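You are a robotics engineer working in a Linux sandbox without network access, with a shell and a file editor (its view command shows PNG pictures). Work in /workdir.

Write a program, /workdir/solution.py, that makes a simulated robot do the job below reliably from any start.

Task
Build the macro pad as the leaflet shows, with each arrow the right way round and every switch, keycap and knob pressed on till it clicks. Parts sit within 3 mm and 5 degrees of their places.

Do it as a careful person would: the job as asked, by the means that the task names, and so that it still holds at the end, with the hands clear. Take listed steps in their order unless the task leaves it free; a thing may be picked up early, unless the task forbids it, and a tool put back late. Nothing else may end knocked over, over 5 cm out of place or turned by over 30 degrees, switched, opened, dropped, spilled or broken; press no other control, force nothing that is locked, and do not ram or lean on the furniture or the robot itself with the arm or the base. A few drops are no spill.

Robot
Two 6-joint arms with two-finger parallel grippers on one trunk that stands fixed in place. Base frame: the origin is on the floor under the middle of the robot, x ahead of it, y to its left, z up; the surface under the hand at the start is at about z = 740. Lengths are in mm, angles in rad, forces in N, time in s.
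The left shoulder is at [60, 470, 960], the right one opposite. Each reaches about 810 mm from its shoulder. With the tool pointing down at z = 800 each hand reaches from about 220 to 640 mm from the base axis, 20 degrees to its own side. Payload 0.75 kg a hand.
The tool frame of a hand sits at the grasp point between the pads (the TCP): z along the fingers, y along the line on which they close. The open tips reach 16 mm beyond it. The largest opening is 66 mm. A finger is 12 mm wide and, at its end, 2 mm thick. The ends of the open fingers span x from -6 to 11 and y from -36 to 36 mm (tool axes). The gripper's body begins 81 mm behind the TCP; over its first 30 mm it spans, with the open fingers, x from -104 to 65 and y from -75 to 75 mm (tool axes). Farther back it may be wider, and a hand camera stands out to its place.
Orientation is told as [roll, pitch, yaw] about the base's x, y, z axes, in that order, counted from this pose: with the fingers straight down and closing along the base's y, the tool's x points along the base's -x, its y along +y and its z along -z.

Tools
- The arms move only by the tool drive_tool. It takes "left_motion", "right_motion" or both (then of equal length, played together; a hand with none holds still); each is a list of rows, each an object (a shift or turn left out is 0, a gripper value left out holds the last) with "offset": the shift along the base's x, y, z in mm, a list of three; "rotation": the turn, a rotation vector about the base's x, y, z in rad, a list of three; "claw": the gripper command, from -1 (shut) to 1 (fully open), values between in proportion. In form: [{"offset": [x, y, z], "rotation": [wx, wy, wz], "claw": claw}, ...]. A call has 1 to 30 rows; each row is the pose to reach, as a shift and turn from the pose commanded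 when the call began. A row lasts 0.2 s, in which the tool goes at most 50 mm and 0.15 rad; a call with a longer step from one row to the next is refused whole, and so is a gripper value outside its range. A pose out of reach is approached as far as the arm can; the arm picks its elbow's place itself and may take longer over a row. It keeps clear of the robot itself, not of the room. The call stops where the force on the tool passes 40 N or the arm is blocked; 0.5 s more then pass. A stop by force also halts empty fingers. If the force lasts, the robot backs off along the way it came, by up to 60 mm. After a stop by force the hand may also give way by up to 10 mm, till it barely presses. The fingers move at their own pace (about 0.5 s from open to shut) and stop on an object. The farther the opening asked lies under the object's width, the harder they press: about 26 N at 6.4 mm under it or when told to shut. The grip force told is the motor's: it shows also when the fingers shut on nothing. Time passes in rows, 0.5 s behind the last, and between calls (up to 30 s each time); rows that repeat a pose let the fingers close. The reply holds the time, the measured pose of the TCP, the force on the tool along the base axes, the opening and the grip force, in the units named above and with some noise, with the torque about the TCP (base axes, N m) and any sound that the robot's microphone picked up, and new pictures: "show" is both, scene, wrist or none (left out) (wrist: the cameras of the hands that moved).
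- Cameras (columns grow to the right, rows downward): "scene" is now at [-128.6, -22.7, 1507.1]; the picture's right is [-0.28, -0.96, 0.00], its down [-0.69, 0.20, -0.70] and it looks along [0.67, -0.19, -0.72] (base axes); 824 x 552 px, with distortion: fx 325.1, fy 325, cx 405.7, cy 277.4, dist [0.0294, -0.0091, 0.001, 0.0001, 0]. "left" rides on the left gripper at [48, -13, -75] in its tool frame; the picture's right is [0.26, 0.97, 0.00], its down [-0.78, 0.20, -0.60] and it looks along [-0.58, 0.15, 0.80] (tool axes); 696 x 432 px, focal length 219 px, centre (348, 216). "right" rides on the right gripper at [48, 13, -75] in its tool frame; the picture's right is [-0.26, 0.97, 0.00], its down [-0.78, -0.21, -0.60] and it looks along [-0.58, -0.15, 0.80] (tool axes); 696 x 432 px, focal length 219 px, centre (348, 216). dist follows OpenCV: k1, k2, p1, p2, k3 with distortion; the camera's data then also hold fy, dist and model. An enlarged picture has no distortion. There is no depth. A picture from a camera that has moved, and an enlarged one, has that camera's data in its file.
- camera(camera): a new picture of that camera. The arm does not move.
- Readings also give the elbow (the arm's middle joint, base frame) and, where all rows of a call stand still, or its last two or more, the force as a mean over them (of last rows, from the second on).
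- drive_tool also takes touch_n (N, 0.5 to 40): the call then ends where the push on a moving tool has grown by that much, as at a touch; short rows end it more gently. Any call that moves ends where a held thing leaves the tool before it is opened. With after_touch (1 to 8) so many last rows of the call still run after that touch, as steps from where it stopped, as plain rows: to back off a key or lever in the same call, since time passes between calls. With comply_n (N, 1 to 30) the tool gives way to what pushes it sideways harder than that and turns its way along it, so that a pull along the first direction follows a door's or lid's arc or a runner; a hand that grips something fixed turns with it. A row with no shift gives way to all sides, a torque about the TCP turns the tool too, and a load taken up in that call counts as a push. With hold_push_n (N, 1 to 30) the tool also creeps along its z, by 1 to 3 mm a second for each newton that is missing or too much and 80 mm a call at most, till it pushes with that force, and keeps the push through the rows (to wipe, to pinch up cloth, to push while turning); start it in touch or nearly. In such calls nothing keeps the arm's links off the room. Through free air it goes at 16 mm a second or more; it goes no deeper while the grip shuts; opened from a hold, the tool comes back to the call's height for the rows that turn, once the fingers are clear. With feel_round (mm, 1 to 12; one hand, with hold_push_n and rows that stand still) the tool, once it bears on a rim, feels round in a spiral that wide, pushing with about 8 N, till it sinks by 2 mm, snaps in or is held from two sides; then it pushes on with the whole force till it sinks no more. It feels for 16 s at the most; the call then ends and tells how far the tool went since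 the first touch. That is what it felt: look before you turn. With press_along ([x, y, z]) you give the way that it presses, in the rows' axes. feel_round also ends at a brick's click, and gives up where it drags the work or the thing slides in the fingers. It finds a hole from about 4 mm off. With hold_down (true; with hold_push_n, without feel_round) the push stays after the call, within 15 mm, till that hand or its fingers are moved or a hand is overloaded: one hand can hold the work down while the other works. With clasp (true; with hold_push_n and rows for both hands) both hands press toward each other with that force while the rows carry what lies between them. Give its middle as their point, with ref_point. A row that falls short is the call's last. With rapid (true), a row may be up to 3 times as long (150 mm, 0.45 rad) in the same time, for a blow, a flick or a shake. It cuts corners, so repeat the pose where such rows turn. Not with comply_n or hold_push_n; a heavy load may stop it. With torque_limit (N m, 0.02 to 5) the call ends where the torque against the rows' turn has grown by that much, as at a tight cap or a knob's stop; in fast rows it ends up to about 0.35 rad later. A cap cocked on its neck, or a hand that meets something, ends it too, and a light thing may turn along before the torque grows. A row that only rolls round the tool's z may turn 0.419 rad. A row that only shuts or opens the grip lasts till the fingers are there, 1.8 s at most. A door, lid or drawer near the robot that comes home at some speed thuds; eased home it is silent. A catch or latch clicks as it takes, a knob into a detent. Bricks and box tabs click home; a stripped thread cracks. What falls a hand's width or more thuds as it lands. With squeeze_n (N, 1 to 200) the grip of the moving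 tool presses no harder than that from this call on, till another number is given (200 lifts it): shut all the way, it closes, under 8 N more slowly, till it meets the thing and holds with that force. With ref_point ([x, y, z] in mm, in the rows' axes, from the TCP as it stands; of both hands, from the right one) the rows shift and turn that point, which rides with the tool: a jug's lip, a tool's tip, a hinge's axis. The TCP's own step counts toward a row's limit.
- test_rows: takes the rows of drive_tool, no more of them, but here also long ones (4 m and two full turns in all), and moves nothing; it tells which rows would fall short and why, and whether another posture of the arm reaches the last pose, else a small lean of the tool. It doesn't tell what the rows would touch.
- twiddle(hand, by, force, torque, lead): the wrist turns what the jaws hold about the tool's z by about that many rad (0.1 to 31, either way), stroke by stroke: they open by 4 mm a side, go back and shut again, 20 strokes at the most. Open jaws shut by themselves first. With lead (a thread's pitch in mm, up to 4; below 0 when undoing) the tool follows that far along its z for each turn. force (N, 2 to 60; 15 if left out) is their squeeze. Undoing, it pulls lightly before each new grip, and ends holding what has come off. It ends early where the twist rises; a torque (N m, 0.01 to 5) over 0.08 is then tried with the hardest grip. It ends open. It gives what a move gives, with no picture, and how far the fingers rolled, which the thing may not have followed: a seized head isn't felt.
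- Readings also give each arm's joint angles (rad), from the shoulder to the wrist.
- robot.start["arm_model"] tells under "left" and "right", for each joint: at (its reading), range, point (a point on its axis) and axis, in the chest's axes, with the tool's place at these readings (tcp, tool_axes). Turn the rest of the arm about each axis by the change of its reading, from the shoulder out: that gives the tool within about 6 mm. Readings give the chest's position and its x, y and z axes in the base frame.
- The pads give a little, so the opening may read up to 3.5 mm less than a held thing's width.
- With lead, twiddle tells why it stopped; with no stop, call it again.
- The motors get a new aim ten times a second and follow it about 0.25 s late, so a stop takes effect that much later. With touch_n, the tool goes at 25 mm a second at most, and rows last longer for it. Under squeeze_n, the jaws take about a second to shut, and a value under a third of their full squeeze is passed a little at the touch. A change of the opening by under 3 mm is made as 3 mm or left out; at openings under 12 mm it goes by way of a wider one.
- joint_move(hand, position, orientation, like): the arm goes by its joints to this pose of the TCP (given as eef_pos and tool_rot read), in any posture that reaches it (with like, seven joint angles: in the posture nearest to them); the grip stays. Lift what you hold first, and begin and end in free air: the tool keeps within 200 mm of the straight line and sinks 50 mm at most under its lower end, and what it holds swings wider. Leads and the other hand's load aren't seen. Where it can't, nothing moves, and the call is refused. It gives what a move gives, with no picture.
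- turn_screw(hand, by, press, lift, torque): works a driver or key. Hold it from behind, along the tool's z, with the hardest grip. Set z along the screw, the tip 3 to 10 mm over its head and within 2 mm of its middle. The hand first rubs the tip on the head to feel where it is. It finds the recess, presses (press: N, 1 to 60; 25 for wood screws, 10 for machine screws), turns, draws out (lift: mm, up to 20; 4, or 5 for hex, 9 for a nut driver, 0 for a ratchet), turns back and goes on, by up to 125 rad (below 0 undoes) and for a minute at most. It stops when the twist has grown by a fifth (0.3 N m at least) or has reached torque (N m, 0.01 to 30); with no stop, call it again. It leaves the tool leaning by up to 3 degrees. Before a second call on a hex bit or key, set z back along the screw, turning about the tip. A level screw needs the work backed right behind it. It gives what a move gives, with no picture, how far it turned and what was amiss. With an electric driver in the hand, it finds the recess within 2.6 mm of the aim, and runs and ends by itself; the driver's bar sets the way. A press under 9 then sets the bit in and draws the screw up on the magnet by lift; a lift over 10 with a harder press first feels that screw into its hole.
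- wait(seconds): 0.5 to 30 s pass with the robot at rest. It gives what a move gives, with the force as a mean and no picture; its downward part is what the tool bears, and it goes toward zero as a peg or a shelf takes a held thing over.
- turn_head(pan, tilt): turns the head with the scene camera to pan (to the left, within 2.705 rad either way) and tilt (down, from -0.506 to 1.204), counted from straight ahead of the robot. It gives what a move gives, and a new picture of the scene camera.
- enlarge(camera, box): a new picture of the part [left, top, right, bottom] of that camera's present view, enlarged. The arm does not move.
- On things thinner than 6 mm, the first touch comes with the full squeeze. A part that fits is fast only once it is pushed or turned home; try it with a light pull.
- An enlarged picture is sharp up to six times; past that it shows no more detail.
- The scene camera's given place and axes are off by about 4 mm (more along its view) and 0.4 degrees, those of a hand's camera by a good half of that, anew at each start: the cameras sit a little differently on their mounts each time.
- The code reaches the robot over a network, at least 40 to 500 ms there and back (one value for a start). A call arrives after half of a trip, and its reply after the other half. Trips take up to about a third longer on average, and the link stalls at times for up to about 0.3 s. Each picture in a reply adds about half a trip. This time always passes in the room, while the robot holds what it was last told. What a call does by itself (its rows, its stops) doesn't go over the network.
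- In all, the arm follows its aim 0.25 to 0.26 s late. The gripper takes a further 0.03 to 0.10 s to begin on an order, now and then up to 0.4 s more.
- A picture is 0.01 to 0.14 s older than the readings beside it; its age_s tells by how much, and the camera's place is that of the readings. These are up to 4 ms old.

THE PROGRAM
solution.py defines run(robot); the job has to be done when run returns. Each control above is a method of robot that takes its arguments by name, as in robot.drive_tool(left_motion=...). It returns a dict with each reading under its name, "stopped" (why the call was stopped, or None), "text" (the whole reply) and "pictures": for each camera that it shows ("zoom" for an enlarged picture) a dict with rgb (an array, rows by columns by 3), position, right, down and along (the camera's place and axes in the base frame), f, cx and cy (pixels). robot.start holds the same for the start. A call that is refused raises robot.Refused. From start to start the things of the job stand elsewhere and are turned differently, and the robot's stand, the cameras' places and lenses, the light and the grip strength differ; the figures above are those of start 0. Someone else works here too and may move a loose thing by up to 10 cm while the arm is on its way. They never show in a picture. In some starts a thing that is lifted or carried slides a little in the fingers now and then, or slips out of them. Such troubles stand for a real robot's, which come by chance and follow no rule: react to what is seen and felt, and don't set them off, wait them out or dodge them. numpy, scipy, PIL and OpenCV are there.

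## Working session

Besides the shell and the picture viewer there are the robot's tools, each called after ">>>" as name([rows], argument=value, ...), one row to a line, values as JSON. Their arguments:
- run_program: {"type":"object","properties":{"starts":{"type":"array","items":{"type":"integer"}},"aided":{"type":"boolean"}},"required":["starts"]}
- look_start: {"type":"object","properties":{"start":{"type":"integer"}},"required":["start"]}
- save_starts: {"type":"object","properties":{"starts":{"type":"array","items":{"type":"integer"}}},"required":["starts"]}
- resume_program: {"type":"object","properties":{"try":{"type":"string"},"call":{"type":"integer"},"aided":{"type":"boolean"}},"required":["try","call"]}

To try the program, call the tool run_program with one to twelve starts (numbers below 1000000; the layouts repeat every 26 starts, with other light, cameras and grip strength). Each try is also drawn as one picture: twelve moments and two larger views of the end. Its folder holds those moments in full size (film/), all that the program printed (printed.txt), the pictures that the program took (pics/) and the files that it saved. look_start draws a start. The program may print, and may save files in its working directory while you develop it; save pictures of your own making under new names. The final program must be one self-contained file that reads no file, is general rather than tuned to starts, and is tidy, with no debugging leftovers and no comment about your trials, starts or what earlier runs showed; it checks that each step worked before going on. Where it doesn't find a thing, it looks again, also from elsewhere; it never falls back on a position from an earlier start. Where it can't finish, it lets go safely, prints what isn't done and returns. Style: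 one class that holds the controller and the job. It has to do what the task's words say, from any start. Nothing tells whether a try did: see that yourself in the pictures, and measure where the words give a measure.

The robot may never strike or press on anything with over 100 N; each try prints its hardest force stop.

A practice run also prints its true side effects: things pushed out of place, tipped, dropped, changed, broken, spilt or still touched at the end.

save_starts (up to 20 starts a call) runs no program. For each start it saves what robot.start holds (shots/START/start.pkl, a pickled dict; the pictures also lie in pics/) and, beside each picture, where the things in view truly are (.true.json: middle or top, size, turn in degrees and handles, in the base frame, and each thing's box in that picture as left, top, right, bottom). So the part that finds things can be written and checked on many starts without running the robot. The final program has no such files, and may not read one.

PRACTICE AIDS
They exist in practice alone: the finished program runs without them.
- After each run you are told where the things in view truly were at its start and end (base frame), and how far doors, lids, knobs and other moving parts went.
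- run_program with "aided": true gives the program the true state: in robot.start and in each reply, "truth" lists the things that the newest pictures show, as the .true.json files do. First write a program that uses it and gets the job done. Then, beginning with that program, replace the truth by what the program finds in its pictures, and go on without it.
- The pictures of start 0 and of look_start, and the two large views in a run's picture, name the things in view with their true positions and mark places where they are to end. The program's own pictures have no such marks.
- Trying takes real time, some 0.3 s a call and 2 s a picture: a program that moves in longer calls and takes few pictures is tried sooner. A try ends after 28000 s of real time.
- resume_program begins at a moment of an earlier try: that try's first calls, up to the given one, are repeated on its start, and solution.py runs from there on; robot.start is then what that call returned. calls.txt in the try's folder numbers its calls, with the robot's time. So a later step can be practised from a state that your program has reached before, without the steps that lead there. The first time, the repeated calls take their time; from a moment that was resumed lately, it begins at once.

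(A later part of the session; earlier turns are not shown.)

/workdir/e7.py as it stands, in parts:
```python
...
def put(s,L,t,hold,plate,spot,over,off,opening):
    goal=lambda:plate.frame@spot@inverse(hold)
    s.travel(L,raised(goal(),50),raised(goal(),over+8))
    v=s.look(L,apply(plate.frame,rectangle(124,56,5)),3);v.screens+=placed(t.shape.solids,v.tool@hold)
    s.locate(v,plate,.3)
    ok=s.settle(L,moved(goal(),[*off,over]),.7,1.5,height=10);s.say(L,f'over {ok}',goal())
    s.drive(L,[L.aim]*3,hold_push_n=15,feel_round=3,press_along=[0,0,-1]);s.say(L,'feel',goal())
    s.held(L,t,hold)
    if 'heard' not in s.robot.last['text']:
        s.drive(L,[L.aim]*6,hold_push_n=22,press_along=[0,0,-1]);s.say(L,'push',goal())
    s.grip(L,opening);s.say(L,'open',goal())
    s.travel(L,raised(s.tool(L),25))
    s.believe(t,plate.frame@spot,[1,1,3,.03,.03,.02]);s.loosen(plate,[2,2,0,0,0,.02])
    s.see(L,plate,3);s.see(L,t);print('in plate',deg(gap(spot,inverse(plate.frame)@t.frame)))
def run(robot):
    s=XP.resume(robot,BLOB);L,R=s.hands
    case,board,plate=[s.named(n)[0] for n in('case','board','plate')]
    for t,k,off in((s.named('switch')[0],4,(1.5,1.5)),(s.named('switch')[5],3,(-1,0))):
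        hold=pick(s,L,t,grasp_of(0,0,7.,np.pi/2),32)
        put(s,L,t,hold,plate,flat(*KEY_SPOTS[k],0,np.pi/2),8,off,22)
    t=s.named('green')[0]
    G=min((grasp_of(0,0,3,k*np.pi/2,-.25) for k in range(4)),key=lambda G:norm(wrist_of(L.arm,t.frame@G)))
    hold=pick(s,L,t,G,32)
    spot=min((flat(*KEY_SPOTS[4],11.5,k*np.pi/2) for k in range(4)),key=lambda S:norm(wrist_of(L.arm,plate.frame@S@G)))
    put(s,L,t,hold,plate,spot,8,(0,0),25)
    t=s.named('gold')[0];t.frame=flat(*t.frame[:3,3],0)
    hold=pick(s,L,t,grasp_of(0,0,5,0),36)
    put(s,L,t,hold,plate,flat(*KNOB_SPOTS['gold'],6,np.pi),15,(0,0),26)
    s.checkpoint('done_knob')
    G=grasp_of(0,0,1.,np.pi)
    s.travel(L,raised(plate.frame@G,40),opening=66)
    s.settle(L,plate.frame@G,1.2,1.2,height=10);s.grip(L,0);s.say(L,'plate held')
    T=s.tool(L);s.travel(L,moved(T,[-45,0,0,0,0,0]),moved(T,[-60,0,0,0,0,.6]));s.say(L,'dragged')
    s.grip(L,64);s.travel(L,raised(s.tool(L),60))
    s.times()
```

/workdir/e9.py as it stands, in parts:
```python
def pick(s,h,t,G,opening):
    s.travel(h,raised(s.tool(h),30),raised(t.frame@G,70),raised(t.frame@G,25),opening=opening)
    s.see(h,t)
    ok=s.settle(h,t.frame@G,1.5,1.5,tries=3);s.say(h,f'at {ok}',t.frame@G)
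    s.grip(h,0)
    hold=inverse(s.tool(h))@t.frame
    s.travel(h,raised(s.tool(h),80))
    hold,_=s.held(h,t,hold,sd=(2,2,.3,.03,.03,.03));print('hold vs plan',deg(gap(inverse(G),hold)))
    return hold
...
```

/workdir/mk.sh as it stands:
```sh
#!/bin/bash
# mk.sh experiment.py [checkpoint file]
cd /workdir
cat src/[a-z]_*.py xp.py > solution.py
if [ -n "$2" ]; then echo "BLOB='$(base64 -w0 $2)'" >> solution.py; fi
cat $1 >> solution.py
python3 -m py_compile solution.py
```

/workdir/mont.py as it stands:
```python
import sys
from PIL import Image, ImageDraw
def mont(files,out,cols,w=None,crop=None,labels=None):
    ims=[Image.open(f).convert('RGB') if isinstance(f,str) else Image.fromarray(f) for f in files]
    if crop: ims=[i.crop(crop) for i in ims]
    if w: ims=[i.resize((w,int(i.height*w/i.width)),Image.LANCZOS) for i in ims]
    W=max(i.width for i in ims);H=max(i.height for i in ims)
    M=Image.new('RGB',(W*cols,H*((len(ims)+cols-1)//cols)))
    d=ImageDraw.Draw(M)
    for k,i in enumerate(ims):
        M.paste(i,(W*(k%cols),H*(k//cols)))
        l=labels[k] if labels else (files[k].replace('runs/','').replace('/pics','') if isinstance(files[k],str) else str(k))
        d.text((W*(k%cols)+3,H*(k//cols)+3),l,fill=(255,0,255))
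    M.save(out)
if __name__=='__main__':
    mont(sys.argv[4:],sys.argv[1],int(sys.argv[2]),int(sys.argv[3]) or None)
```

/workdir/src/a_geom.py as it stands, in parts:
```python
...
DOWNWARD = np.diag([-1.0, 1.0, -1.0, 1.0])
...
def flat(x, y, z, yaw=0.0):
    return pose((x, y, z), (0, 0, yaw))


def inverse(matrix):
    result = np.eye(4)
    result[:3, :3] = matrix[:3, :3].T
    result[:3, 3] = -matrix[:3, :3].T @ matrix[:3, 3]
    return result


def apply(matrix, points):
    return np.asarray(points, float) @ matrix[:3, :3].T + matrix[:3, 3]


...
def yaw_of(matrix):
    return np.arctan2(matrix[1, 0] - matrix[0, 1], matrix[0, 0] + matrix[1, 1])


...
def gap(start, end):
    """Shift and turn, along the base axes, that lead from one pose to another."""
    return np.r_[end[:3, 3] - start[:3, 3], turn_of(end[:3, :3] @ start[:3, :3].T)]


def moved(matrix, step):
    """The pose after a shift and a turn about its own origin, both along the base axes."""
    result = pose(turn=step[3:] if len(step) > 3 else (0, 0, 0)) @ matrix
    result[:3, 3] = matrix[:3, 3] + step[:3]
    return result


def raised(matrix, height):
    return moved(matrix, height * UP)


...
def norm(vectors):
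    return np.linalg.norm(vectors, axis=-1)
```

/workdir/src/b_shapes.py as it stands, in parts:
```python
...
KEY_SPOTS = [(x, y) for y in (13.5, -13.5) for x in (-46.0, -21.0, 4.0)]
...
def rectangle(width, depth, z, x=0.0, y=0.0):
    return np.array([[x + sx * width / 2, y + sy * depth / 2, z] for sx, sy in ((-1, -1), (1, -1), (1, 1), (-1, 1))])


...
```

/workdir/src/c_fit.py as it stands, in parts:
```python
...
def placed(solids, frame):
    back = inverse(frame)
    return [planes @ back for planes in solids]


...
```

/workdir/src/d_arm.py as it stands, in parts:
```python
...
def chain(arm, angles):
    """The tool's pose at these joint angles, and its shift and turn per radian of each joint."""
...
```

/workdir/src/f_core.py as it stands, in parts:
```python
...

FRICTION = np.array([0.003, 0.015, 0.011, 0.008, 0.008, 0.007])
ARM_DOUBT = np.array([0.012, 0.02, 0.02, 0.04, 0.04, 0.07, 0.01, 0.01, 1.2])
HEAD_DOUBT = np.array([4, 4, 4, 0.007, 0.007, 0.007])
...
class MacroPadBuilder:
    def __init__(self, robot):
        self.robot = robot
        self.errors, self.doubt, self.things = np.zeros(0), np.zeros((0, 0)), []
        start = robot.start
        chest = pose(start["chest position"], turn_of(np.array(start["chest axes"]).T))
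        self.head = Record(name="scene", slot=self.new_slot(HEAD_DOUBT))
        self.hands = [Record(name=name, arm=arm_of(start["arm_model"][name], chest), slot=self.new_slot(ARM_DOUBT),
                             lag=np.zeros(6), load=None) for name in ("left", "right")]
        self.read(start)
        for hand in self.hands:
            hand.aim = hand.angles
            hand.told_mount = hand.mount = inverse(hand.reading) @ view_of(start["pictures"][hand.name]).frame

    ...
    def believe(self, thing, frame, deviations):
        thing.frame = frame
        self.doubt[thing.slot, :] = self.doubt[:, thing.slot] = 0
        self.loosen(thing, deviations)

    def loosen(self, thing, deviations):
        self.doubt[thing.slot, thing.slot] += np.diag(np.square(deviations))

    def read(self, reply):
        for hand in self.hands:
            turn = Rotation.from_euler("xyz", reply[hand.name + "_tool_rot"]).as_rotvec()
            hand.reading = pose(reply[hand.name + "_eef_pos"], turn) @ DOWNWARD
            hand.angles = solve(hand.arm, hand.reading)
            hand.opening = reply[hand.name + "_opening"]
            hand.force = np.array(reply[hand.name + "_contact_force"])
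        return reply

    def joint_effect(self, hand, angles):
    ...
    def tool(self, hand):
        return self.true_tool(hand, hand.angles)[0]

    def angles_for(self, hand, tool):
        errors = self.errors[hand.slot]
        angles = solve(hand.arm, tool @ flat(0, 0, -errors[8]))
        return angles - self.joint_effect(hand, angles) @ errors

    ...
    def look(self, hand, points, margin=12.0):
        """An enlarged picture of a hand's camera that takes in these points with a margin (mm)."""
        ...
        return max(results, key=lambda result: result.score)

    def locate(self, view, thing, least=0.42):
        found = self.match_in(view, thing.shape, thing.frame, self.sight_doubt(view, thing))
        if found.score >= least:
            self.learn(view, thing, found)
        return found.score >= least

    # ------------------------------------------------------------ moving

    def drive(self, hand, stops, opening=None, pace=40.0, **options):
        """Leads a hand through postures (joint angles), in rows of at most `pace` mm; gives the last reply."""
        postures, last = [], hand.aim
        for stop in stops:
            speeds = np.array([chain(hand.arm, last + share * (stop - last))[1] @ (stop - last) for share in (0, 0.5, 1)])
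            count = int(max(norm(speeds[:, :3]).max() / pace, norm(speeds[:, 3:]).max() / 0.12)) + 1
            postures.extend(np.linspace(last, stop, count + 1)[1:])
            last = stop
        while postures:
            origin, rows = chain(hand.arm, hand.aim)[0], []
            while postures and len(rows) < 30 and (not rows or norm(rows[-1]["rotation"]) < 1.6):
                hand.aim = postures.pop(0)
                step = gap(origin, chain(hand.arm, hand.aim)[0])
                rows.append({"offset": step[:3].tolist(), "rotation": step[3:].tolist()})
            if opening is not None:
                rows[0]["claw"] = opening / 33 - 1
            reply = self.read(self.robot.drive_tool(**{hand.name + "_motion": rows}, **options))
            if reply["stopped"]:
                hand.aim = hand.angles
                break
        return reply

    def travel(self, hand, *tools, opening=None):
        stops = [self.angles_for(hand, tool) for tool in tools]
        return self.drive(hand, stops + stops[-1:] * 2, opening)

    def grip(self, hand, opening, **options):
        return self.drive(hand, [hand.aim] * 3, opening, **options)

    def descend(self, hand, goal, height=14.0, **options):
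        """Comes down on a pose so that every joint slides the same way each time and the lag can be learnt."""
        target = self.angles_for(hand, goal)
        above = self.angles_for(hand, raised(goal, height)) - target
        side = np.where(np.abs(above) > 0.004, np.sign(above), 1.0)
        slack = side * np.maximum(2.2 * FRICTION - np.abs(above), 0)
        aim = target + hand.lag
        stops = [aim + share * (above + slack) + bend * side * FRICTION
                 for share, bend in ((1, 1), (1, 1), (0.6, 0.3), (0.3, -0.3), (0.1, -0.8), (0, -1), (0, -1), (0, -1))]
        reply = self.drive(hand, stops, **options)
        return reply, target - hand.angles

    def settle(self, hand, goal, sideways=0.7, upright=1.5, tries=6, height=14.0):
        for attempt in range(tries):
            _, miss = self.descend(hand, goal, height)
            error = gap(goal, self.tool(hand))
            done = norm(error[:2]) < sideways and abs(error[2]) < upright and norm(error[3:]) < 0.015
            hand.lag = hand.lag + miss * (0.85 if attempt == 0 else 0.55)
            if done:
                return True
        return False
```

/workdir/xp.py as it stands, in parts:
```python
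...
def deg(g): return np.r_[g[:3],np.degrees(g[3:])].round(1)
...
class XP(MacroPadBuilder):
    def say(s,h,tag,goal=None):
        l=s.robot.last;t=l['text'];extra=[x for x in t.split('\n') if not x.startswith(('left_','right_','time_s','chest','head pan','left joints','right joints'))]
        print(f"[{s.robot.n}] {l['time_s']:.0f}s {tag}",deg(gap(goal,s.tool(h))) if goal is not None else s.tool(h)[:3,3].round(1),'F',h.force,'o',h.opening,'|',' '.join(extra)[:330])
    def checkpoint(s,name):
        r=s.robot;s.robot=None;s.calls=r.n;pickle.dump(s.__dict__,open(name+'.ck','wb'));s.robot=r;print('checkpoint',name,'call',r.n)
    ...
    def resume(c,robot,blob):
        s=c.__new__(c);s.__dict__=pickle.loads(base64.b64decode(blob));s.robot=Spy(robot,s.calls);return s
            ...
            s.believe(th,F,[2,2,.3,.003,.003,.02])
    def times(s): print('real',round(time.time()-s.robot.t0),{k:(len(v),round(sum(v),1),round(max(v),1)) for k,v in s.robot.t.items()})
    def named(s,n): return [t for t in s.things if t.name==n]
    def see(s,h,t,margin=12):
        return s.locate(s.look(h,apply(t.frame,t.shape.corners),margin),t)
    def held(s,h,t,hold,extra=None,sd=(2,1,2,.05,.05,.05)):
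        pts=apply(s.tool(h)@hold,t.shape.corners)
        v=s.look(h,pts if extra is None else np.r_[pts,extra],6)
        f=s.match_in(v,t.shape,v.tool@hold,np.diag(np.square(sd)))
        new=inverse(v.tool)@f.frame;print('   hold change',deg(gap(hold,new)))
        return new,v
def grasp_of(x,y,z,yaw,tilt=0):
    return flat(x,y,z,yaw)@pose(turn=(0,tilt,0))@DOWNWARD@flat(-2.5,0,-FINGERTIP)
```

```bash
cd /workdir && python3 - <<'EOF'
s=open('src/f_core.py').read()
s=s.replace('''FRICTION = np.array([0.003, 0.015, 0.011, 0.008, 0.008, 0.007])
''','''STIFFNESS = np.array([45.0, 260.0, 230.0, 13.0, 120.0, 10.0]) * 1000
SAG = np.array([0.0, 0.018, 0.014, 0.025, 0.0, 0.0])
FRICTION = np.array([0.0015, 0.007, 0.007, 0.0015, 0.004, 0.0025])
LOAD_FRICTION = np.array([0.0, 0.007, 0.001, 0.0, 0.0, 0.0])
''')
s=s.replace('''lag=np.zeros(6), load=None)''','''lag=np.zeros(6), slip=np.zeros(6), load=None)''')
s=s.replace('''            hand.aim = hand.angles
            hand.told_mount''','''            hand.told_mount''')
s=s.replace('''            hand.force = np.array(reply[hand.name + "_contact_force"])
''','''            hand.force = np.array(reply[hand.name + "_contact_force"])
            hand.joints = list(reply[hand.name + "_joint angles"])
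''')
i=s.index('    # ------------------------------------------------------------ moving')
s=s[:i]+'''    # ------------------------------------------------------------ moving

    def command(self, hand):
        """The pose to ask for so that the joints come to their planned angles in spite of weight and friction."""
        levers = -chain(hand.arm, hand.plan)[1][2] / 500
        friction = hand.slip * (FRICTION + LOAD_FRICTION * np.abs(levers))
        return chain(hand.arm, hand.plan - SAG * levers + friction + hand.lag)[0]

    def reset_aim(self, hand):
        """Sets the commanded pose outright, since rows only tell changes to it."""
        hand.plan = hand.angles
        hand.aim = self.command(hand)
        turn = Rotation.from_matrix((hand.aim @ DOWNWARD)[:3, :3]).as_euler("xyz")
        self.read(self.robot.joint_move(hand=hand.name, position=hand.aim[:3, 3].tolist(), orientation=turn.tolist(),
                                        like=hand.joints))

    def drive(self, hand, stops, opening=None, pace=32.0, **options):
        """Leads a hand through postures (joint angles), in rows of at most `pace` mm; gives the last reply."""
        aims = []
        for stop in stops:
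            last = hand.plan
            speeds = np.array([chain(hand.arm, last + share * (stop - last))[1] @ (stop - last) for share in (0, 0.5, 1)])
            count = int(max(norm(speeds[:, :3]).max() / pace, norm(speeds[:, 3:]).max() / 0.095)) + 1
            for hand.plan in np.linspace(last, stop, count + 1)[1:]:
                hand.slip = np.clip(hand.slip + (stop - last) / count / 0.001, -1, 1)
                aims.append(self.command(hand))
        while aims:
            origin, rows = hand.aim, []
            while aims and len(rows) < 30 and (not rows or norm(rows[-1]["rotation"]) < 1.6):
                step = gap(hand.aim, aims[0])
                excess = max(norm(step[:3]) / 49, norm(step[3:]) / 0.145)
                hand.aim = aims.pop(0) if excess <= 1 else moved(hand.aim, step / np.ceil(excess))
                step = gap(origin, hand.aim)
                rows.append({"offset": step[:3].tolist(), "rotation": step[3:].tolist()})
            if opening is not None:
                rows[0]["claw"] = opening / 33 - 1
            reply = self.read(self.robot.drive_tool(**{hand.name + "_motion": rows}, **options))
            if reply["stopped"]:
                hand.plan, hand.aim = hand.angles, hand.reading
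                break
        return reply

    def travel(self, hand, *tools, opening=None):
        stops = [self.angles_for(hand, tool) for tool in tools]
        return self.drive(hand, stops + stops[-1:] * 2, opening)

    def grip(self, hand, opening, **options):
        return self.drive(hand, [hand.plan] * 3, opening, **options)

    def bearing(self, hand, tool, force):
        """The posture to aim for so that the tool, held back at this pose, exerts a force."""
        angles = self.angles_for(hand, tool)
        return angles + np.asarray(force, float) @ chain(hand.arm, angles)[1][:3] / STIFFNESS

    def descend(self, hand, goal, height=12.0):
        """Comes down on a pose so that every joint slides the same way each time; gives the joints' miss."""
        target = self.angles_for(hand, goal)
        above = self.angles_for(hand, raised(goal, height)) - target
        slack = np.where(above < -0.001, -1, 1) * np.maximum([0.002, 0, 0.007, 0.003, 0, 0.003] - np.abs(above), 0)
        self.drive(hand, [target + share * (above + slack) for share in (1, 1, 0.55, 0.2, 0, 0, 0)])
        return target - hand.angles

    def settle(self, hand, goal, sideways=0.7, upright=1.5, tries=6, height=12.0):
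        for attempt in range(tries):
            miss = self.descend(hand, goal, height)
            error = gap(goal, self.tool(hand))
            if norm(error[:2]) < sideways and abs(error[2]) < upright and norm(error[3:]) < 0.015:
                return True
            hand.lag = hand.lag + 0.6 * np.clip(miss, -0.015, 0.015)
        return False
'''
open('src/f_core.py','w').write(s)
x=open('xp.py').read()
x=x.replace("    def times(s)",'''    def descend(s,h,goal,height=12.):
        m=super().descend(h,goal,height);print('     desc',deg(gap(goal,s.tool(h))),(m*1000).round(0));return m
    def times(s)''')
open('xp.py','w').write(x)
EOF
cat > e12.py <<'EOF'
def pick(s,h,t,G,opening,tol=1.2):
    s.travel(h,raised(s.tool(h),20),raised(t.frame@G,60),raised(t.frame@G,25),opening=opening)
    s.see(h,t)
    ok=s.settle(h,t.frame@G,tol,tol,tries=3)
    s.grip(h,0);s.say(h,'gripped',t.frame@G)
    hold=inverse(s.tool(h))@t.frame
    s.travel(h,raised(s.tool(h),45))
    hold,_=s.held(h,t,hold,sd=(2,1,.3,.03,.03,.03));print('hold vs plan',deg(gap(inverse(G),hold)))
    return hold
def put(s,L,t,hold,plate,spot,over,opening):
    goal=lambda:plate.frame@spot@inverse(hold)
    s.travel(L,raised(goal(),50),raised(goal(),over+12))
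    v=s.look(L,apply(plate.frame,rectangle(124,56,5)),3);v.screens+=placed(t.shape.solids,v.tool@hold)
    s.locate(v,plate,.3)
    ok=s.settle(L,raised(goal(),over),.6,1.5,height=10,tries=4)
    g=goal()
    s.drive(L,[s.angles_for(L,raised(g,z)) for z in(over-2,over-4,over-6,over-6,over-6)]);s.say(L,'down',g)
    for f in(3,8,15):
        s.drive(L,[s.bearing(L,raised(g,1),[0,0,-f])]*4);s.say(L,f'push{f}',g)
        if 'heard' in s.robot.last['text']:break
    else:
        s.drive(L,[L.plan]*3,hold_push_n=15,feel_round=3,press_along=[0,0,-1]);s.say(L,'feel',g)
    T=s.tool(L);s.drive(L,[L.angles]*3,opening);s.say(L,'open',g)
    s.travel(L,raised(T,3),raised(T,25));s.say(L,'up',g);s.reset_aim(L)
    s.believe(t,plate.frame@spot,[1,1,3,.03,.03,.02]);s.loosen(plate,[2,2,0,0,0,.02])
    s.see(L,plate,3);s.see(L,t);print('in plate',deg(gap(spot,inverse(plate.frame)@t.frame)))
def run(robot):
    s=XP.resume(robot,BLOB);L,R=s.hands;s.read(robot.start)
    for h in s.hands: h.slip=np.zeros(6);h.lag=np.zeros(6);s.reset_aim(h)
    case,board,plate=[s.named(n)[0] for n in('case','board','plate')]
    G=grasp_of(0,0,.5,np.pi)
    s.travel(L,raised(plate.frame@G,40),opening=66);s.see(L,plate,3)
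    s.settle(L,plate.frame@G,1.2,1.2,height=10);s.grip(L,0);s.say(L,'plate held')
    T=s.tool(L);hold=inverse(T)@plate.frame
    s.travel(L,*[moved(T,np.array([-60,0,0,0,0,1.7])*k) for k in(.2,.4,.6,.8,1)]);s.say(L,'dragged',moved(T,np.array([-60,0,0,0,0,1.7])))
    s.believe(plate,s.tool(L)@hold,[2,2,.5,.003,.003,.05])
    s.drive(L,[L.angles]*3,66);s.travel(L,raised(s.tool(L),50));s.see(L,plate,3);print(plate.frame[:3,3],yaw_of(plate.frame))
    for t,k in((s.named('switch')[0],4),(s.named('switch')[5],3),(s.named('switch')[1],0)):
        G=min((grasp_of(0,0,7.5,j*np.pi/2) for j in range(4)),key=lambda G:abs(s.angles_for(L,t.frame@G)[5]))
        hold=pick(s,L,t,G,34)
        spot=min((flat(*KEY_SPOTS[k],0,j*np.pi/2) for j in range(4)),key=lambda S:abs(s.angles_for(L,plate.frame@S@G)[5]))
        put(s,L,t,hold,plate,spot,8,20)
    s.checkpoint('sw3')
    s.times()
EOF
./mk.sh e12.py runs/013_start7/done_plate.ck
```

```text
(no output)
```

>>> resume_program(try="013_start7", call=53, aided=true)

```text
start 7: the program ran to its end; ended at 247 s after 81 calls; force stops 0; side effects: none; picture: runs/021_start7/film.png
truly, at the start (base frame, mm): macro pad case middle [470.0, 109.0, 750.0], turned 170.0 degrees; keypad circuit board middle [338.0, 306.0, 749.0], turned 147.0 degrees; switch plate middle [328.0, 60.0, 756.0], turned -87.0 degrees; key switch middle [462.0, 190.0, 748.0], turned -84.0 degrees; red keycap middle [521.0, -12.0, 746.0], turned -81.0 degrees; key switch middle [382.0, 211.0, 748.0], turned -127.0 degrees; orange keycap middle [471.0, -13.0, 746.0], turned -30.0 degrees; key switch middle [438.0, 283.0, 748.0], turned -110.0 degrees; yellow keycap middle [415.0, -25.0, 746.0], turned -67.0 degrees; key switch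 middle [579.0, 239.0, 748.0], turned -78.0 degrees; green keycap middle [459.0, 29.0, 746.0], turned 129.0 degrees; key switch middle [488.0, 275.0, 748.0], turned -121.0 degrees; blue keycap middle [512.0, -97.0, 746.0], turned -91.0 degrees; key switch middle [478.0, 237.0, 748.0], turned -80.0 degrees; purple keycap middle [366.0, -108.0, 746.0], turned 160.0 degrees; gold knob middle [567.0, 296.0, 748.0], turned -112.0 degrees
truly, at the end (base frame, mm): macro pad case middle [414.0, 116.0, 750.0], turned -90.0 degrees; keypad circuit board middle [417.0, 116.0, 761.0], turned -91.0 degrees; switch plate middle [417.0, 141.0, 763.0], turned -91.0 degrees; key switch middle [443.0, 203.0, 748.0], turned -119.0 degrees; red keycap middle [521.0, -12.0, 746.0], turned -81.0 degrees; key switch middle [437.0, 153.0, 773.0], turned -95.0 degrees; orange keycap middle [471.0, -13.0, 746.0], turned -30.0 degrees; key switch middle [438.0, 283.0, 748.0], turned -110.0 degrees; yellow keycap middle [415.0, -25.0, 746.0], turned -67.0 degrees; key switch middle [579.0, 239.0, 748.0], turned -78.0 degrees; green keycap middle [459.0, 29.0, 746.0], turned 129.0 degrees; key switch middle [488.0, 275.0, 748.0], turned -121.0 degrees; blue keycap middle [512.0, -97.0, 746.0], turned -91.0 degrees; key switch middle [404.0, 162.0, 762.0], turned -94.0 degrees; purple keycap middle [366.0, -108.0, 746.0], turned 160.0 degrees; gold knob middle [567.0, 296.0, 748.0], turned -112.0 degrees
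0.  0.]
     desc [-0.9  2.2 -2.2  0.4  0.2 -0.1] [ 1. -3. -3.  3. -1.  2.]
[103] 187s down [ 0.4  1.9  2.1  0.1 -0.  -0.1] F [-2.7  3.3  7. ] o 2.8 | 
[104] 188s push3 [ 0.4  1.9  1.9  0.1 -0.  -0.1] F [-2.8  3.2  9.1] o 2.8 | 
[105] 190s push8 [-0.1  2.6  0.7  0.3  0.1 -0.2] F [-1.7  1.7 13.6] o 2.9 | heard: snap
[106] 191s open [ 1.  -2.5  4.6 -0.1 -0.  -0.6] F [ 1.1  0.1 -1.9] o 19.9 | 
[107] 193s up [-0.2 -0.8 25.6  0.   0.2 -0.5] F [ 0.2 -0.1 -2. ] o 19.9 | 
   fit 109 0.32 696 [-0.8  6.9 -2.3  1.   0.2  3.5] sd [2.9 2.9 0.5 0.3 0.3 1.6]
   fit 110 0.45 354 [-2.2  6.  -1.  -2.3 -4.1  2.6] sd [1.2 1.2 3.  1.7 1.7 1.2]
in plate [-5.6 -2.5 -1.   4.3 -2.   2.6]
   fit 112 0.65 348 [ 2.6 -1.6 -0.7 -0.1 -0.   0. ] sd [2.1 2.1 0.5 0.3 0.3 1.2]
     desc [-0.2 -1.2 -0.6 -0.1  0.1 -0.1] [-1. -3.  3. -3. -1.  2.]
     desc [ 0.3 -1.4 -1.3 -0.2  0.  -0.3] [-1. -5.  3. -5.  4.  9.]
     desc [ 0.6  0.3  1.7 -0.2 -0.2  0.1] [ 2.  6. -3. -2.  3.  1.]
[116] 206s gripped [ 0.6  1.   1.1  0.1 -0.3  0.2] F [ 0.  -0.6  4.9] o 12.0 | 
   fit 118 0.51 277 [ 1.4  1.  -0.3  1.3 -0.4  0. ] sd [2.  1.  0.3 1.7 1.7 1.7]
   hold change [-0.5  1.7  0.3 -1.3  0.4 -0. ]
hold vs plan [-0.5  0.4  1.5 -1.1  0.6  0.2]
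   fit 120 0.28 885 [-3.   6.5  1.   0.2  0.   3.6] sd [2.9 2.9 0.5 0.3 0.3 1.6]
     desc [ 0.7 -0.1  2.  -0.2 -0.2  0.1] [ 1.  5. -2. -1.  3. -0.]
     desc [-0.8 -0.5  1.8 -0.1 -0.1  0.1] [-2.  5. -4.  1.  1. -4.]
     desc [ 0.9 -1.7  1.5 -0.1 -0.2  0. ] [-2. -0.  6.  2. -2. -4.]
     desc [ 0.1 -2.6  1.7 -0.1  0.1 -0.2] [-3. -2. 11. -3. -9.  2.]
[125] 221s down [ 0.9 -2.7  9.2 -0.5 -0.4 -0.4] F [-2.2  0.2 18.1] o 12.0 | 
[126] 222s push3 [ 1.3 -3.   9.1 -0.4 -0.7 -0.4] F [-3.4  0.5 21. ] o 12.0 | 
[127] 224s push8 [ 1.4 -3.1  9.  -0.4 -0.7 -0.4] F [-2.4  1.8 23.9] o 12.0 | 
[128] 225s push15 [ 1.8 -3.4  9.  -0.6 -0.7 -0.5] F [-2.   0.4 29.4] o 12.0 | 
[129] 242s feel [ 3.  -3.1  9.   2.1  2.3 -1.8] F [-4.5  2.7 10.7] o 12.0 | the left tool went since the first touch: [1.7, 0.0, 0.0]
[130] 244s open [ 18.6 -10.8  29.1   2.5   2.6  -1.9] F [-2.4  2.5  0. ] o 20.0 | 
[131] 245s up [ 20.9 -11.9  54.5   2.6   2.5  -2. ] F [ 0.4 -0.7 -2.3] o 20.0 | 
   fit 133 0.16 889 [-2.2  8.3 -1.3  0.4  0.1  3. ] sd [3.5 3.5 0.5 0.3 0.3 2. ]
   fit 134 0.62 369 [ 1.1 -1.1 10.2  1.1  0.1 -0.8] sd [1.2 1.2 3.  1.7 1.7 1.2]
in plate [ 1.1  1.3 10.1 -0.2  1.1 -0.8]
checkpoint sw3 call 134
real 328 {'joint_move': (5, 5.7, 1.4), 'drive_tool': (59, 295.0, 40.2), 'enlarge': (17, 25.7, 2.4)}
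```

```bash
cd /workdir && head -52 runs/021_start7/printed.txt | cut -c1-200; python3 mont.py tmp/m.png 3 560 $(ls runs/021_start7/fit_*.jpg | head -12)
```

```text
   fit 57 0.88 611 [-0.2 -0.2 -0.4 -0.  -0.   0. ] sd [0.5 0.5 0.5 0.7 0.5 0.2]
     desc [-0.1 -0.8 -0.9  0.   0.   0.1] [-1. -4.  5.  0. -1. -3.]
[59] 99s plate held [470.6 106.3 768.8] F [0.1 0.8 5.7] o 55.2 | 
[61] 105s dragged [ 7.9  7.4  0.8  0.3 -0.3 -0.7] F [ 4.3 -1.4  0.4] o 55.2 | 
   fit 64 0.87 603 [ 0.9 -1.  -0.3 -0.4  0.2 -1.1] sd [2.1 2.1 0.7 0.3 0.3 2.9]
[418.84 110.23 754.02] -1.6466119788673304
   fit 66 0.07 376 [ -5.9 -10.6  -0.1   0.1  -0.   -0.2] sd [2.1 2.1 0.5 0.3 0.3 1.2]
     desc [ 3.3 -1.7 12.3 -0.7 -0.8 -0.7] [ 2. 25.  0. -3. -6. 15.]
     desc [ 3.7  1.2 -1.9 -0.3 -0.6  0.6] [ 6. -4. -1.  2. 17. -6.]
     desc [-1.1  0.1  2.8 -0.  -0.  -0. ] [-1.  9. -6. -0. -2. -0.]
[70] 121s gripped [-1.8 -5.2  3.  -0.3 -0.3 -0.2] F [-1.  -0.2 12.4] o 0.0 | 
   fit 72 0.0 146 [ 0.4  0.   0.   0.   0.1 -0.1] sd [2.  1.  0.3 1.7 1.7 1.7]
   hold change [-0.4 -0.  -0.  -0.   0.1  0.1]
hold vs plan [-2.5  5.1  3.  -0.3  0.4 -0.1]
   fit 74 0.07 435 [-0.2  0.1 -0.2  0.1 -0.  -0.1] sd [0.5 0.5 0.5 0.3 0.3 0.2]
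     desc [-3.2  0.9 -6.2  0.5  0.5  0. ] [ -3. -11.  -4.   0.   2.  -4.]
     desc [-2.2  0.6 -3.7  0.4  0.5  0. ] [-2. -8.  1. -2. -4. -1.]
     desc [-0.3 -1.7 -0.1 -0.1 -0.   0. ] [-2. -2.  4. -1. -1. -2.]
     desc [-0.3  0.3  0.1  0.  -0.2  0.1] [-1.  3. -5.  3.  4. -5.]
[79] 136s down [-1.   1.   1.   0.1 -0.   0.1] F [-0.7  0.   0.5] o 0.0 | 
[80] 137s push3 [-2.   2.  -3.8  0.6  0.3  0.1] F [-1.   1.2  1.4] o 0.0 | 
[81] 139s push8 [-3.1  4.6 -8.8  0.9  0.7  0.2] F [0.9 0.3 0.8] o 0.0 | 
[82] 140s push15 [ -2.8   6.4 -10.9   1.1   0.8   0.1] F [ 2.6 -0.7  7.4] o 0.0 | 
[83] 157s feel [ -3.8   7.  -11.    1.7   1.4  -0.9] F [-4.5  2.5 10.6] o 0.0 | the left tool went since the first touch: [-0.8, 0.7, -0.1]
[84] 158s open [-0.7  8.2 -7.3  1.8  1.6 -0.8] F [-2.5  0.9 -0.4] o 7.6 | 
[85] 160s up [ 2.3  9.8 16.3  1.7  1.2 -0.7] F [ 0.6 -1.  -2.9] o 7.8 | 
   fit 87 0.13 433 [ 8.9 -7.8  0.5 -0.  -0.   0. ] sd [2.1 2.1 0.5 0.3 0.3 1.2]
   fit 88 0.15 198 [ 1.3  4.  17.5 -2.6  0.1  0.9] sd [1.2 1.2 3.  1.7 1.7 1.2]
in plate [ 0.  0. -0.  0.  0.  0.]
   fit 90 0.31 320 [ 0.1 -0.  -0.5 -0.   0.1 -0.3] sd [2.1 2.1 0.5 0.3 0.3 1.2]
     desc [ 2.3 -1.2  5.3 -0.2 -0.5 -0.2] [ 0.  9.  5.  0. -4.  3.]
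     desc [ 1.3 -1.5  3.8 -0.2 -0.6  0.3] [-2.  8. -1.  2.  3. -9.]
     desc [ 0.6 -1.5  3.7 -0.1 -0.1 -0.1] [-2.  6.  4. -1. -7.  1.]
[94] 172s gripped [ 1.3 -1.1  3.4 -0.  -0.4 -0.2] F [-2.3  0.7 20.3] o 3.4 | 
   fit 96 0.24 97 [ 5.4 -1.2  0.   0.6  0.3 -0.3] sd [2.  1.  0.3 1.7 1.7 1.7]
   hold change [-5.1 -2.1 -0.1 -0.6  0.2  0.3]
hold vs plan [-3.8 -0.7  3.3 -0.7  0.5  0.1]
   fit 98 0.26 584 [-0.6  2.2 -0.  -0.  -0.   1.6] sd [2.1 2.1 0.5 0.3 0.3 1.2]
     desc [-0.2  2.8 -5.9  0.6  0.6 -0.1] [  4. -15.   4.   0.  -4.   6.]
     desc [-0.7  2.6 -4.5  0.3  0.   0.6] [  2.  -5.  -9.   4.  11. -11.]
     desc [-0.7  2.2 -1.7  0.3  0.1 -0.1] [ 1. -1. -5.  3.  0.  0.]
     desc [-0.9  2.2 -2.2  0.4  0.2 -0.1] [ 1. -3. -3.  3. -1.  2.]
[103] 187s down [ 0.4  1.9  2.1  0.1 -0.  -0.1] F [-2.7  3.3  7. ] o 2.8 | 
[104] 188s push3 [ 0.4  1.9  1.9  0.1 -0.  -0.1] F [-2.8  3.2  9.1] o 2.8 | 
[105] 190s push8 [-0.1  2.6  0.7  0.3  0.1 -0.2] F [-1.7  1.7 13.6] o 2.9 | heard: snap
[106] 191s open [ 1.  -2.5  4.6 -0.1 -0.  -0.6] F [ 1.1  0.1 -1.9] o 19.9 | 
[107] 193s up [-0.2 -0.8 25.6  0.   0.2 -0.5] F [ 0.2 -0.1 -2. ] o 19.9 | 
   fit 109 0.32 696 [-0.8  6.9 -2.3  1.   0.2  3.5] sd [2.9 2.9 0.5 0.3 0.3 1.6]
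   fit 110 0.45 354 [-2.2  6.  -1.  -2.3 -4.1  2.6] sd [1.2 1.2 3.  1.7 1.7 1.2]
in plate [-5.6 -2.5 -1.   4.3 -2.   2.6]
   fit 112 0.65 348 [ 2.6 -1.6 -0.7 -0.1 -0.   0. ] sd [2.1 2.1 0.5 0.3 0.3 1.2]
     desc [-0.2 -1.2 -0.6 -0.1  0.1 -0.1] [-1. -3.  3. -3. -1.  2.]
```

View /workdir/tmp/m.png

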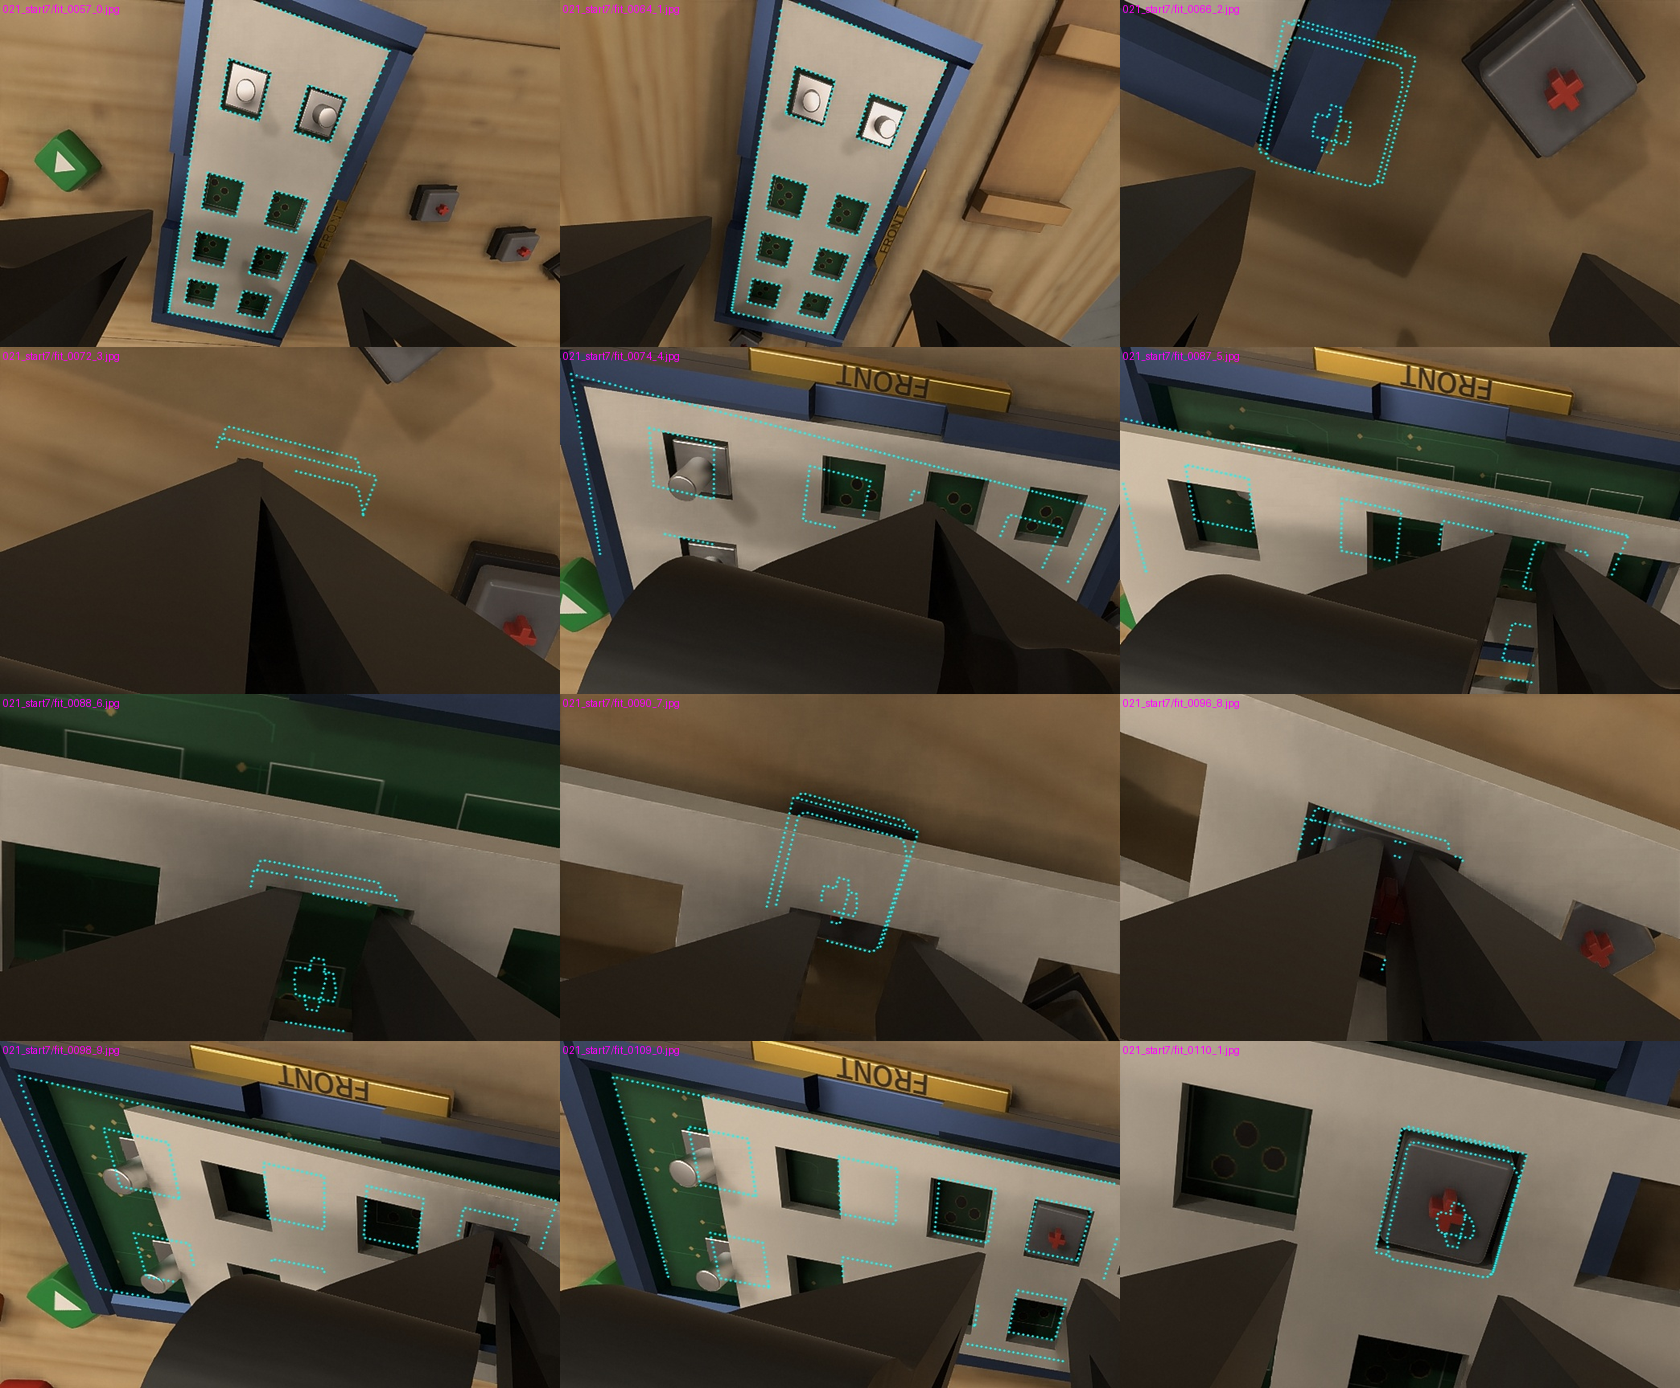

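```bash
cd /workdir
python3 - <<'EOF'
s=open('e12.py').read()
s=s.replace("    s.see(h,t)\n    ok=s.settle(h,t.frame@G,tol","    assert s.see(h,t)\n    ok=s.settle(h,t.frame@G,tol")
s=s.replace("    hold=inverse(s.tool(h))@t.frame\n","    assert h.opening>10\n    hold=inverse(s.tool(h))@t.frame\n")
s=s.replace("    s.locate(v,plate,.3)\n","    assert s.locate(v,plate,.4)\n")
s=s.replace("((s.named('switch')[0],4),(s.named('switch')[5],3),(s.named('switch')[1],0))","((s.named('switch')[2],4),(s.named('switch')[5],3),(s.named('switch')[4],0))")
s=s.replace("print(plate.frame[:3,3],yaw_of(plate.frame))","s.checkpoint('drag')")
open('e12.py','w').write(s)
EOF
./mk.sh e12.py runs/013_start7/done_plate.ck
```

```text
(no output)
```

>>> resume_program(try="013_start7", call=53, aided=true)

```text
start 7: the program ran to its end; ended at 214 s after 76 calls; force stops 0; side effects: none; picture: runs/022_start7/film.png
truly, at the start (base frame, mm): macro pad case middle [470.0, 109.0, 750.0], turned 170.0 degrees; keypad circuit board middle [338.0, 306.0, 749.0], turned 147.0 degrees; switch plate middle [328.0, 60.0, 756.0], turned -87.0 degrees; key switch middle [462.0, 190.0, 748.0], turned -84.0 degrees; red keycap middle [521.0, -12.0, 746.0], turned -81.0 degrees; key switch middle [382.0, 211.0, 748.0], turned -127.0 degrees; orange keycap middle [471.0, -13.0, 746.0], turned -30.0 degrees; key switch middle [438.0, 283.0, 748.0], turned -110.0 degrees; yellow keycap middle [415.0, -25.0, 746.0], turned -67.0 degrees; key switch middle [579.0, 239.0, 748.0], turned -78.0 degrees; green keycap middle [459.0, 29.0, 746.0], turned 129.0 degrees; key switch middle [488.0, 275.0, 748.0], turned -121.0 degrees; blue keycap middle [512.0, -97.0, 746.0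], turned -91.0 degrees; key switch middle [478.0, 237.0, 748.0], turned -80.0 degrees; purple keycap middle [366.0, -108.0, 746.0], turned 160.0 degrees; gold knob middle [567.0, 296.0, 748.0], turned -112.0 degrees
truly, at the end (base frame, mm): macro pad case middle [415.0, 114.0, 750.0], turned -95.0 degrees; keypad circuit board middle [418.0, 114.0, 761.0], turned -95.0 degrees; switch plate middle [418.0, 114.0, 756.0], turned -95.0 degrees; key switch middle [441.0, 203.0, 748.0], turned -124.0 degrees; red keycap middle [521.0, -12.0, 746.0], turned -81.0 degrees; key switch middle [382.0, 211.0, 748.0], turned -127.0 degrees; orange keycap middle [471.0, -13.0, 746.0], turned -30.0 degrees; key switch middle [406.0, 136.0, 762.0], turned -94.0 degrees; yellow keycap middle [415.0, -25.0, 746.0], turned -67.0 degrees; key switch middle [579.0, 239.0, 748.0], turned -78.0 degrees; green keycap middle [459.0, 29.0, 746.0], turned 129.0 degrees; key switch middle [435.0, 158.0, 762.0], turned -96.0 degrees; blue keycap middle [512.0, -97.0, 746.0], turned -91.0 degrees; key switch middle [408.0, 160.0, 762.0], turned -95.0 degrees; purple keycap middle [366.0, -108.0, 746.0], turned 160.0 degrees; gold knob middle [567.0, 296.0, 748.0], turned -112.0 degrees
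3.]
     desc [-1.2 -1.4  0.4  0.1 -0.1 -0.2] [-5.  1. -1.  3.  0. -4.]
[100] 166s down [ 0.3  0.8  3.6  0.  -0.  -0.3] F [-0.4  0.1  2.2] o 12.0 | 
[101] 168s push3 [ 0.4  0.8  0.6 -0.1  0.  -0.3] F [ 1.1 -1.2  3.2] o 12.0 | 
[102] 170s push8 [ 0.5  0.8  0.1  0.   0.1 -0.3] F [ 0.   0.2 10.5] o 12.0 | 
[103] 171s push15 [ 0.6  0.6 -1.2 -0.1  0.  -0.4] F [ 2.8 -4.1 16.6] o 12.0 | heard: snap
[104] 173s open [ 2.8  1.2  0.4 -0.4  0.  -0.5] F [ 0.3 -0.7 -2.6] o 20.0 | 
[105] 174s up [ 2.4  1.6 24.3 -0.3  0.1 -0.5] F [ 0.4  0.2 -2.2] o 20.0 | 
   fit 107 0.73 760 [-0.4 -0.1  0.1 -0.  -0.   0. ] sd [2.  2.  0.4 0.3 0.3 1.2]
   fit 108 0.65 352 [ 0.7 -0.3 -0.6 -0.5 -3.  -0.8] sd [1.2 1.2 3.  1.7 1.7 1.2]
in plate [ 0.2  1.1 -0.7  3.  -0.3 -0.8]
   fit 110 0.64 354 [ 0.   0.6 -0.8 -0.1 -0.   0.3] sd [2.1 2.1 0.5 0.3 0.3 1.2]
     desc [ 0.5  1.4 -1.1  0.  -0.1  0.1] [ 3. -1. -2.  2.  4. -1.]
     desc [-2.2  0.5 -1.4  0.   0.7 -0. ] [ 1. -3. -1. -6. -7.  5.]
     desc [ 1.2 -0.7  0.3 -0.  -0.2  0.1] [-1. -1.  3.  1.  2. -3.]
[114] 187s gripped [ 1.  -0.6 -0.3 -0.2 -0.3  0. ] F [ 1.8 -1.   7.2] o 12.0 | 
   fit 116 0.54 285 [ 0.9 -0.2 -0.6  0.1  0.4  1. ] sd [2.  1.  0.3 1.7 1.7 1.7]
   hold change [-0.8  0.2  0.6  0.1  0.4 -1. ]
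hold vs plan [ 0.4  0.2  0.3  0.1  0.8 -0.9]
   fit 118 0.74 871 [-0.2  0.5 -0.3  0.  -0.   0. ] sd [0.5 0.5 0.4 0.3 0.3 0.2]
     desc [-0.5 -0.2  0.8 -0.1  0.1 -0.1] [ 0.  2. -1. -4. -1.  4.]
[120] 195s down [-0.8  0.2  3.6 -0.   0.2 -0.1] F [-0.3  1.   4.5] o 12.0 | 
[121] 197s push3 [-0.4 -0.1  3.4 -0.  -0.  -0.1] F [-2.   0.6  8.9] o 12.0 | 
[122] 198s push8 [ 0.2 -0.5  3.3 -0.1 -0.1 -0.1] F [-0.9  0.2 16.1] o 12.0 | 
[123] 200s push15 [ 0.4 -0.5  2.9 -0.2 -0.1 -0.2] F [-0.9  0.5 20.7] o 12.0 | 
[124] 210s feel [ 3.3 -1.  -1.6  1.6  2.  -0.4] F [-1.5  1.1  1.6] o 12.0 | the left tool went since the first touch: [3.4, -0.9, -4.3] heard: snap stopped in row 3 (left hand): it sank and bears again, or is held from two sides; the commanded pose is now the measured one
[125] 211s open [ 3.2 -1.5 -1.   1.5  2.1 -0.4] F [-1.1 -0.2 -0.8] o 20.0 | 
[126] 213s up [ 7.9 -5.1 33.2  0.7  1.  -0.3] F [ 0.6 -0.8 -2.4] o 20.0 | 
   fit 128 0.69 951 [ 1.1 -0.1  0.1  0.1 -0.1 -0.2] sd [2.  2.1 0.4 0.2 0.3 1.2]
   fit 129 0.6 356 [ 2.2 -0.1 -1.   0.  -1.5 -1.1] sd [1.1 1.1 3.  1.7 1.7 1.2]
in plate [-0.1  0.9 -1.2  1.4  0.  -0.9]
checkpoint sw3 call 129
real 268 {'joint_move': (5, 5.8, 1.6), 'drive_tool': (54, 234.3, 33.3), 'enlarge': (17, 25.2, 2.2)}
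```

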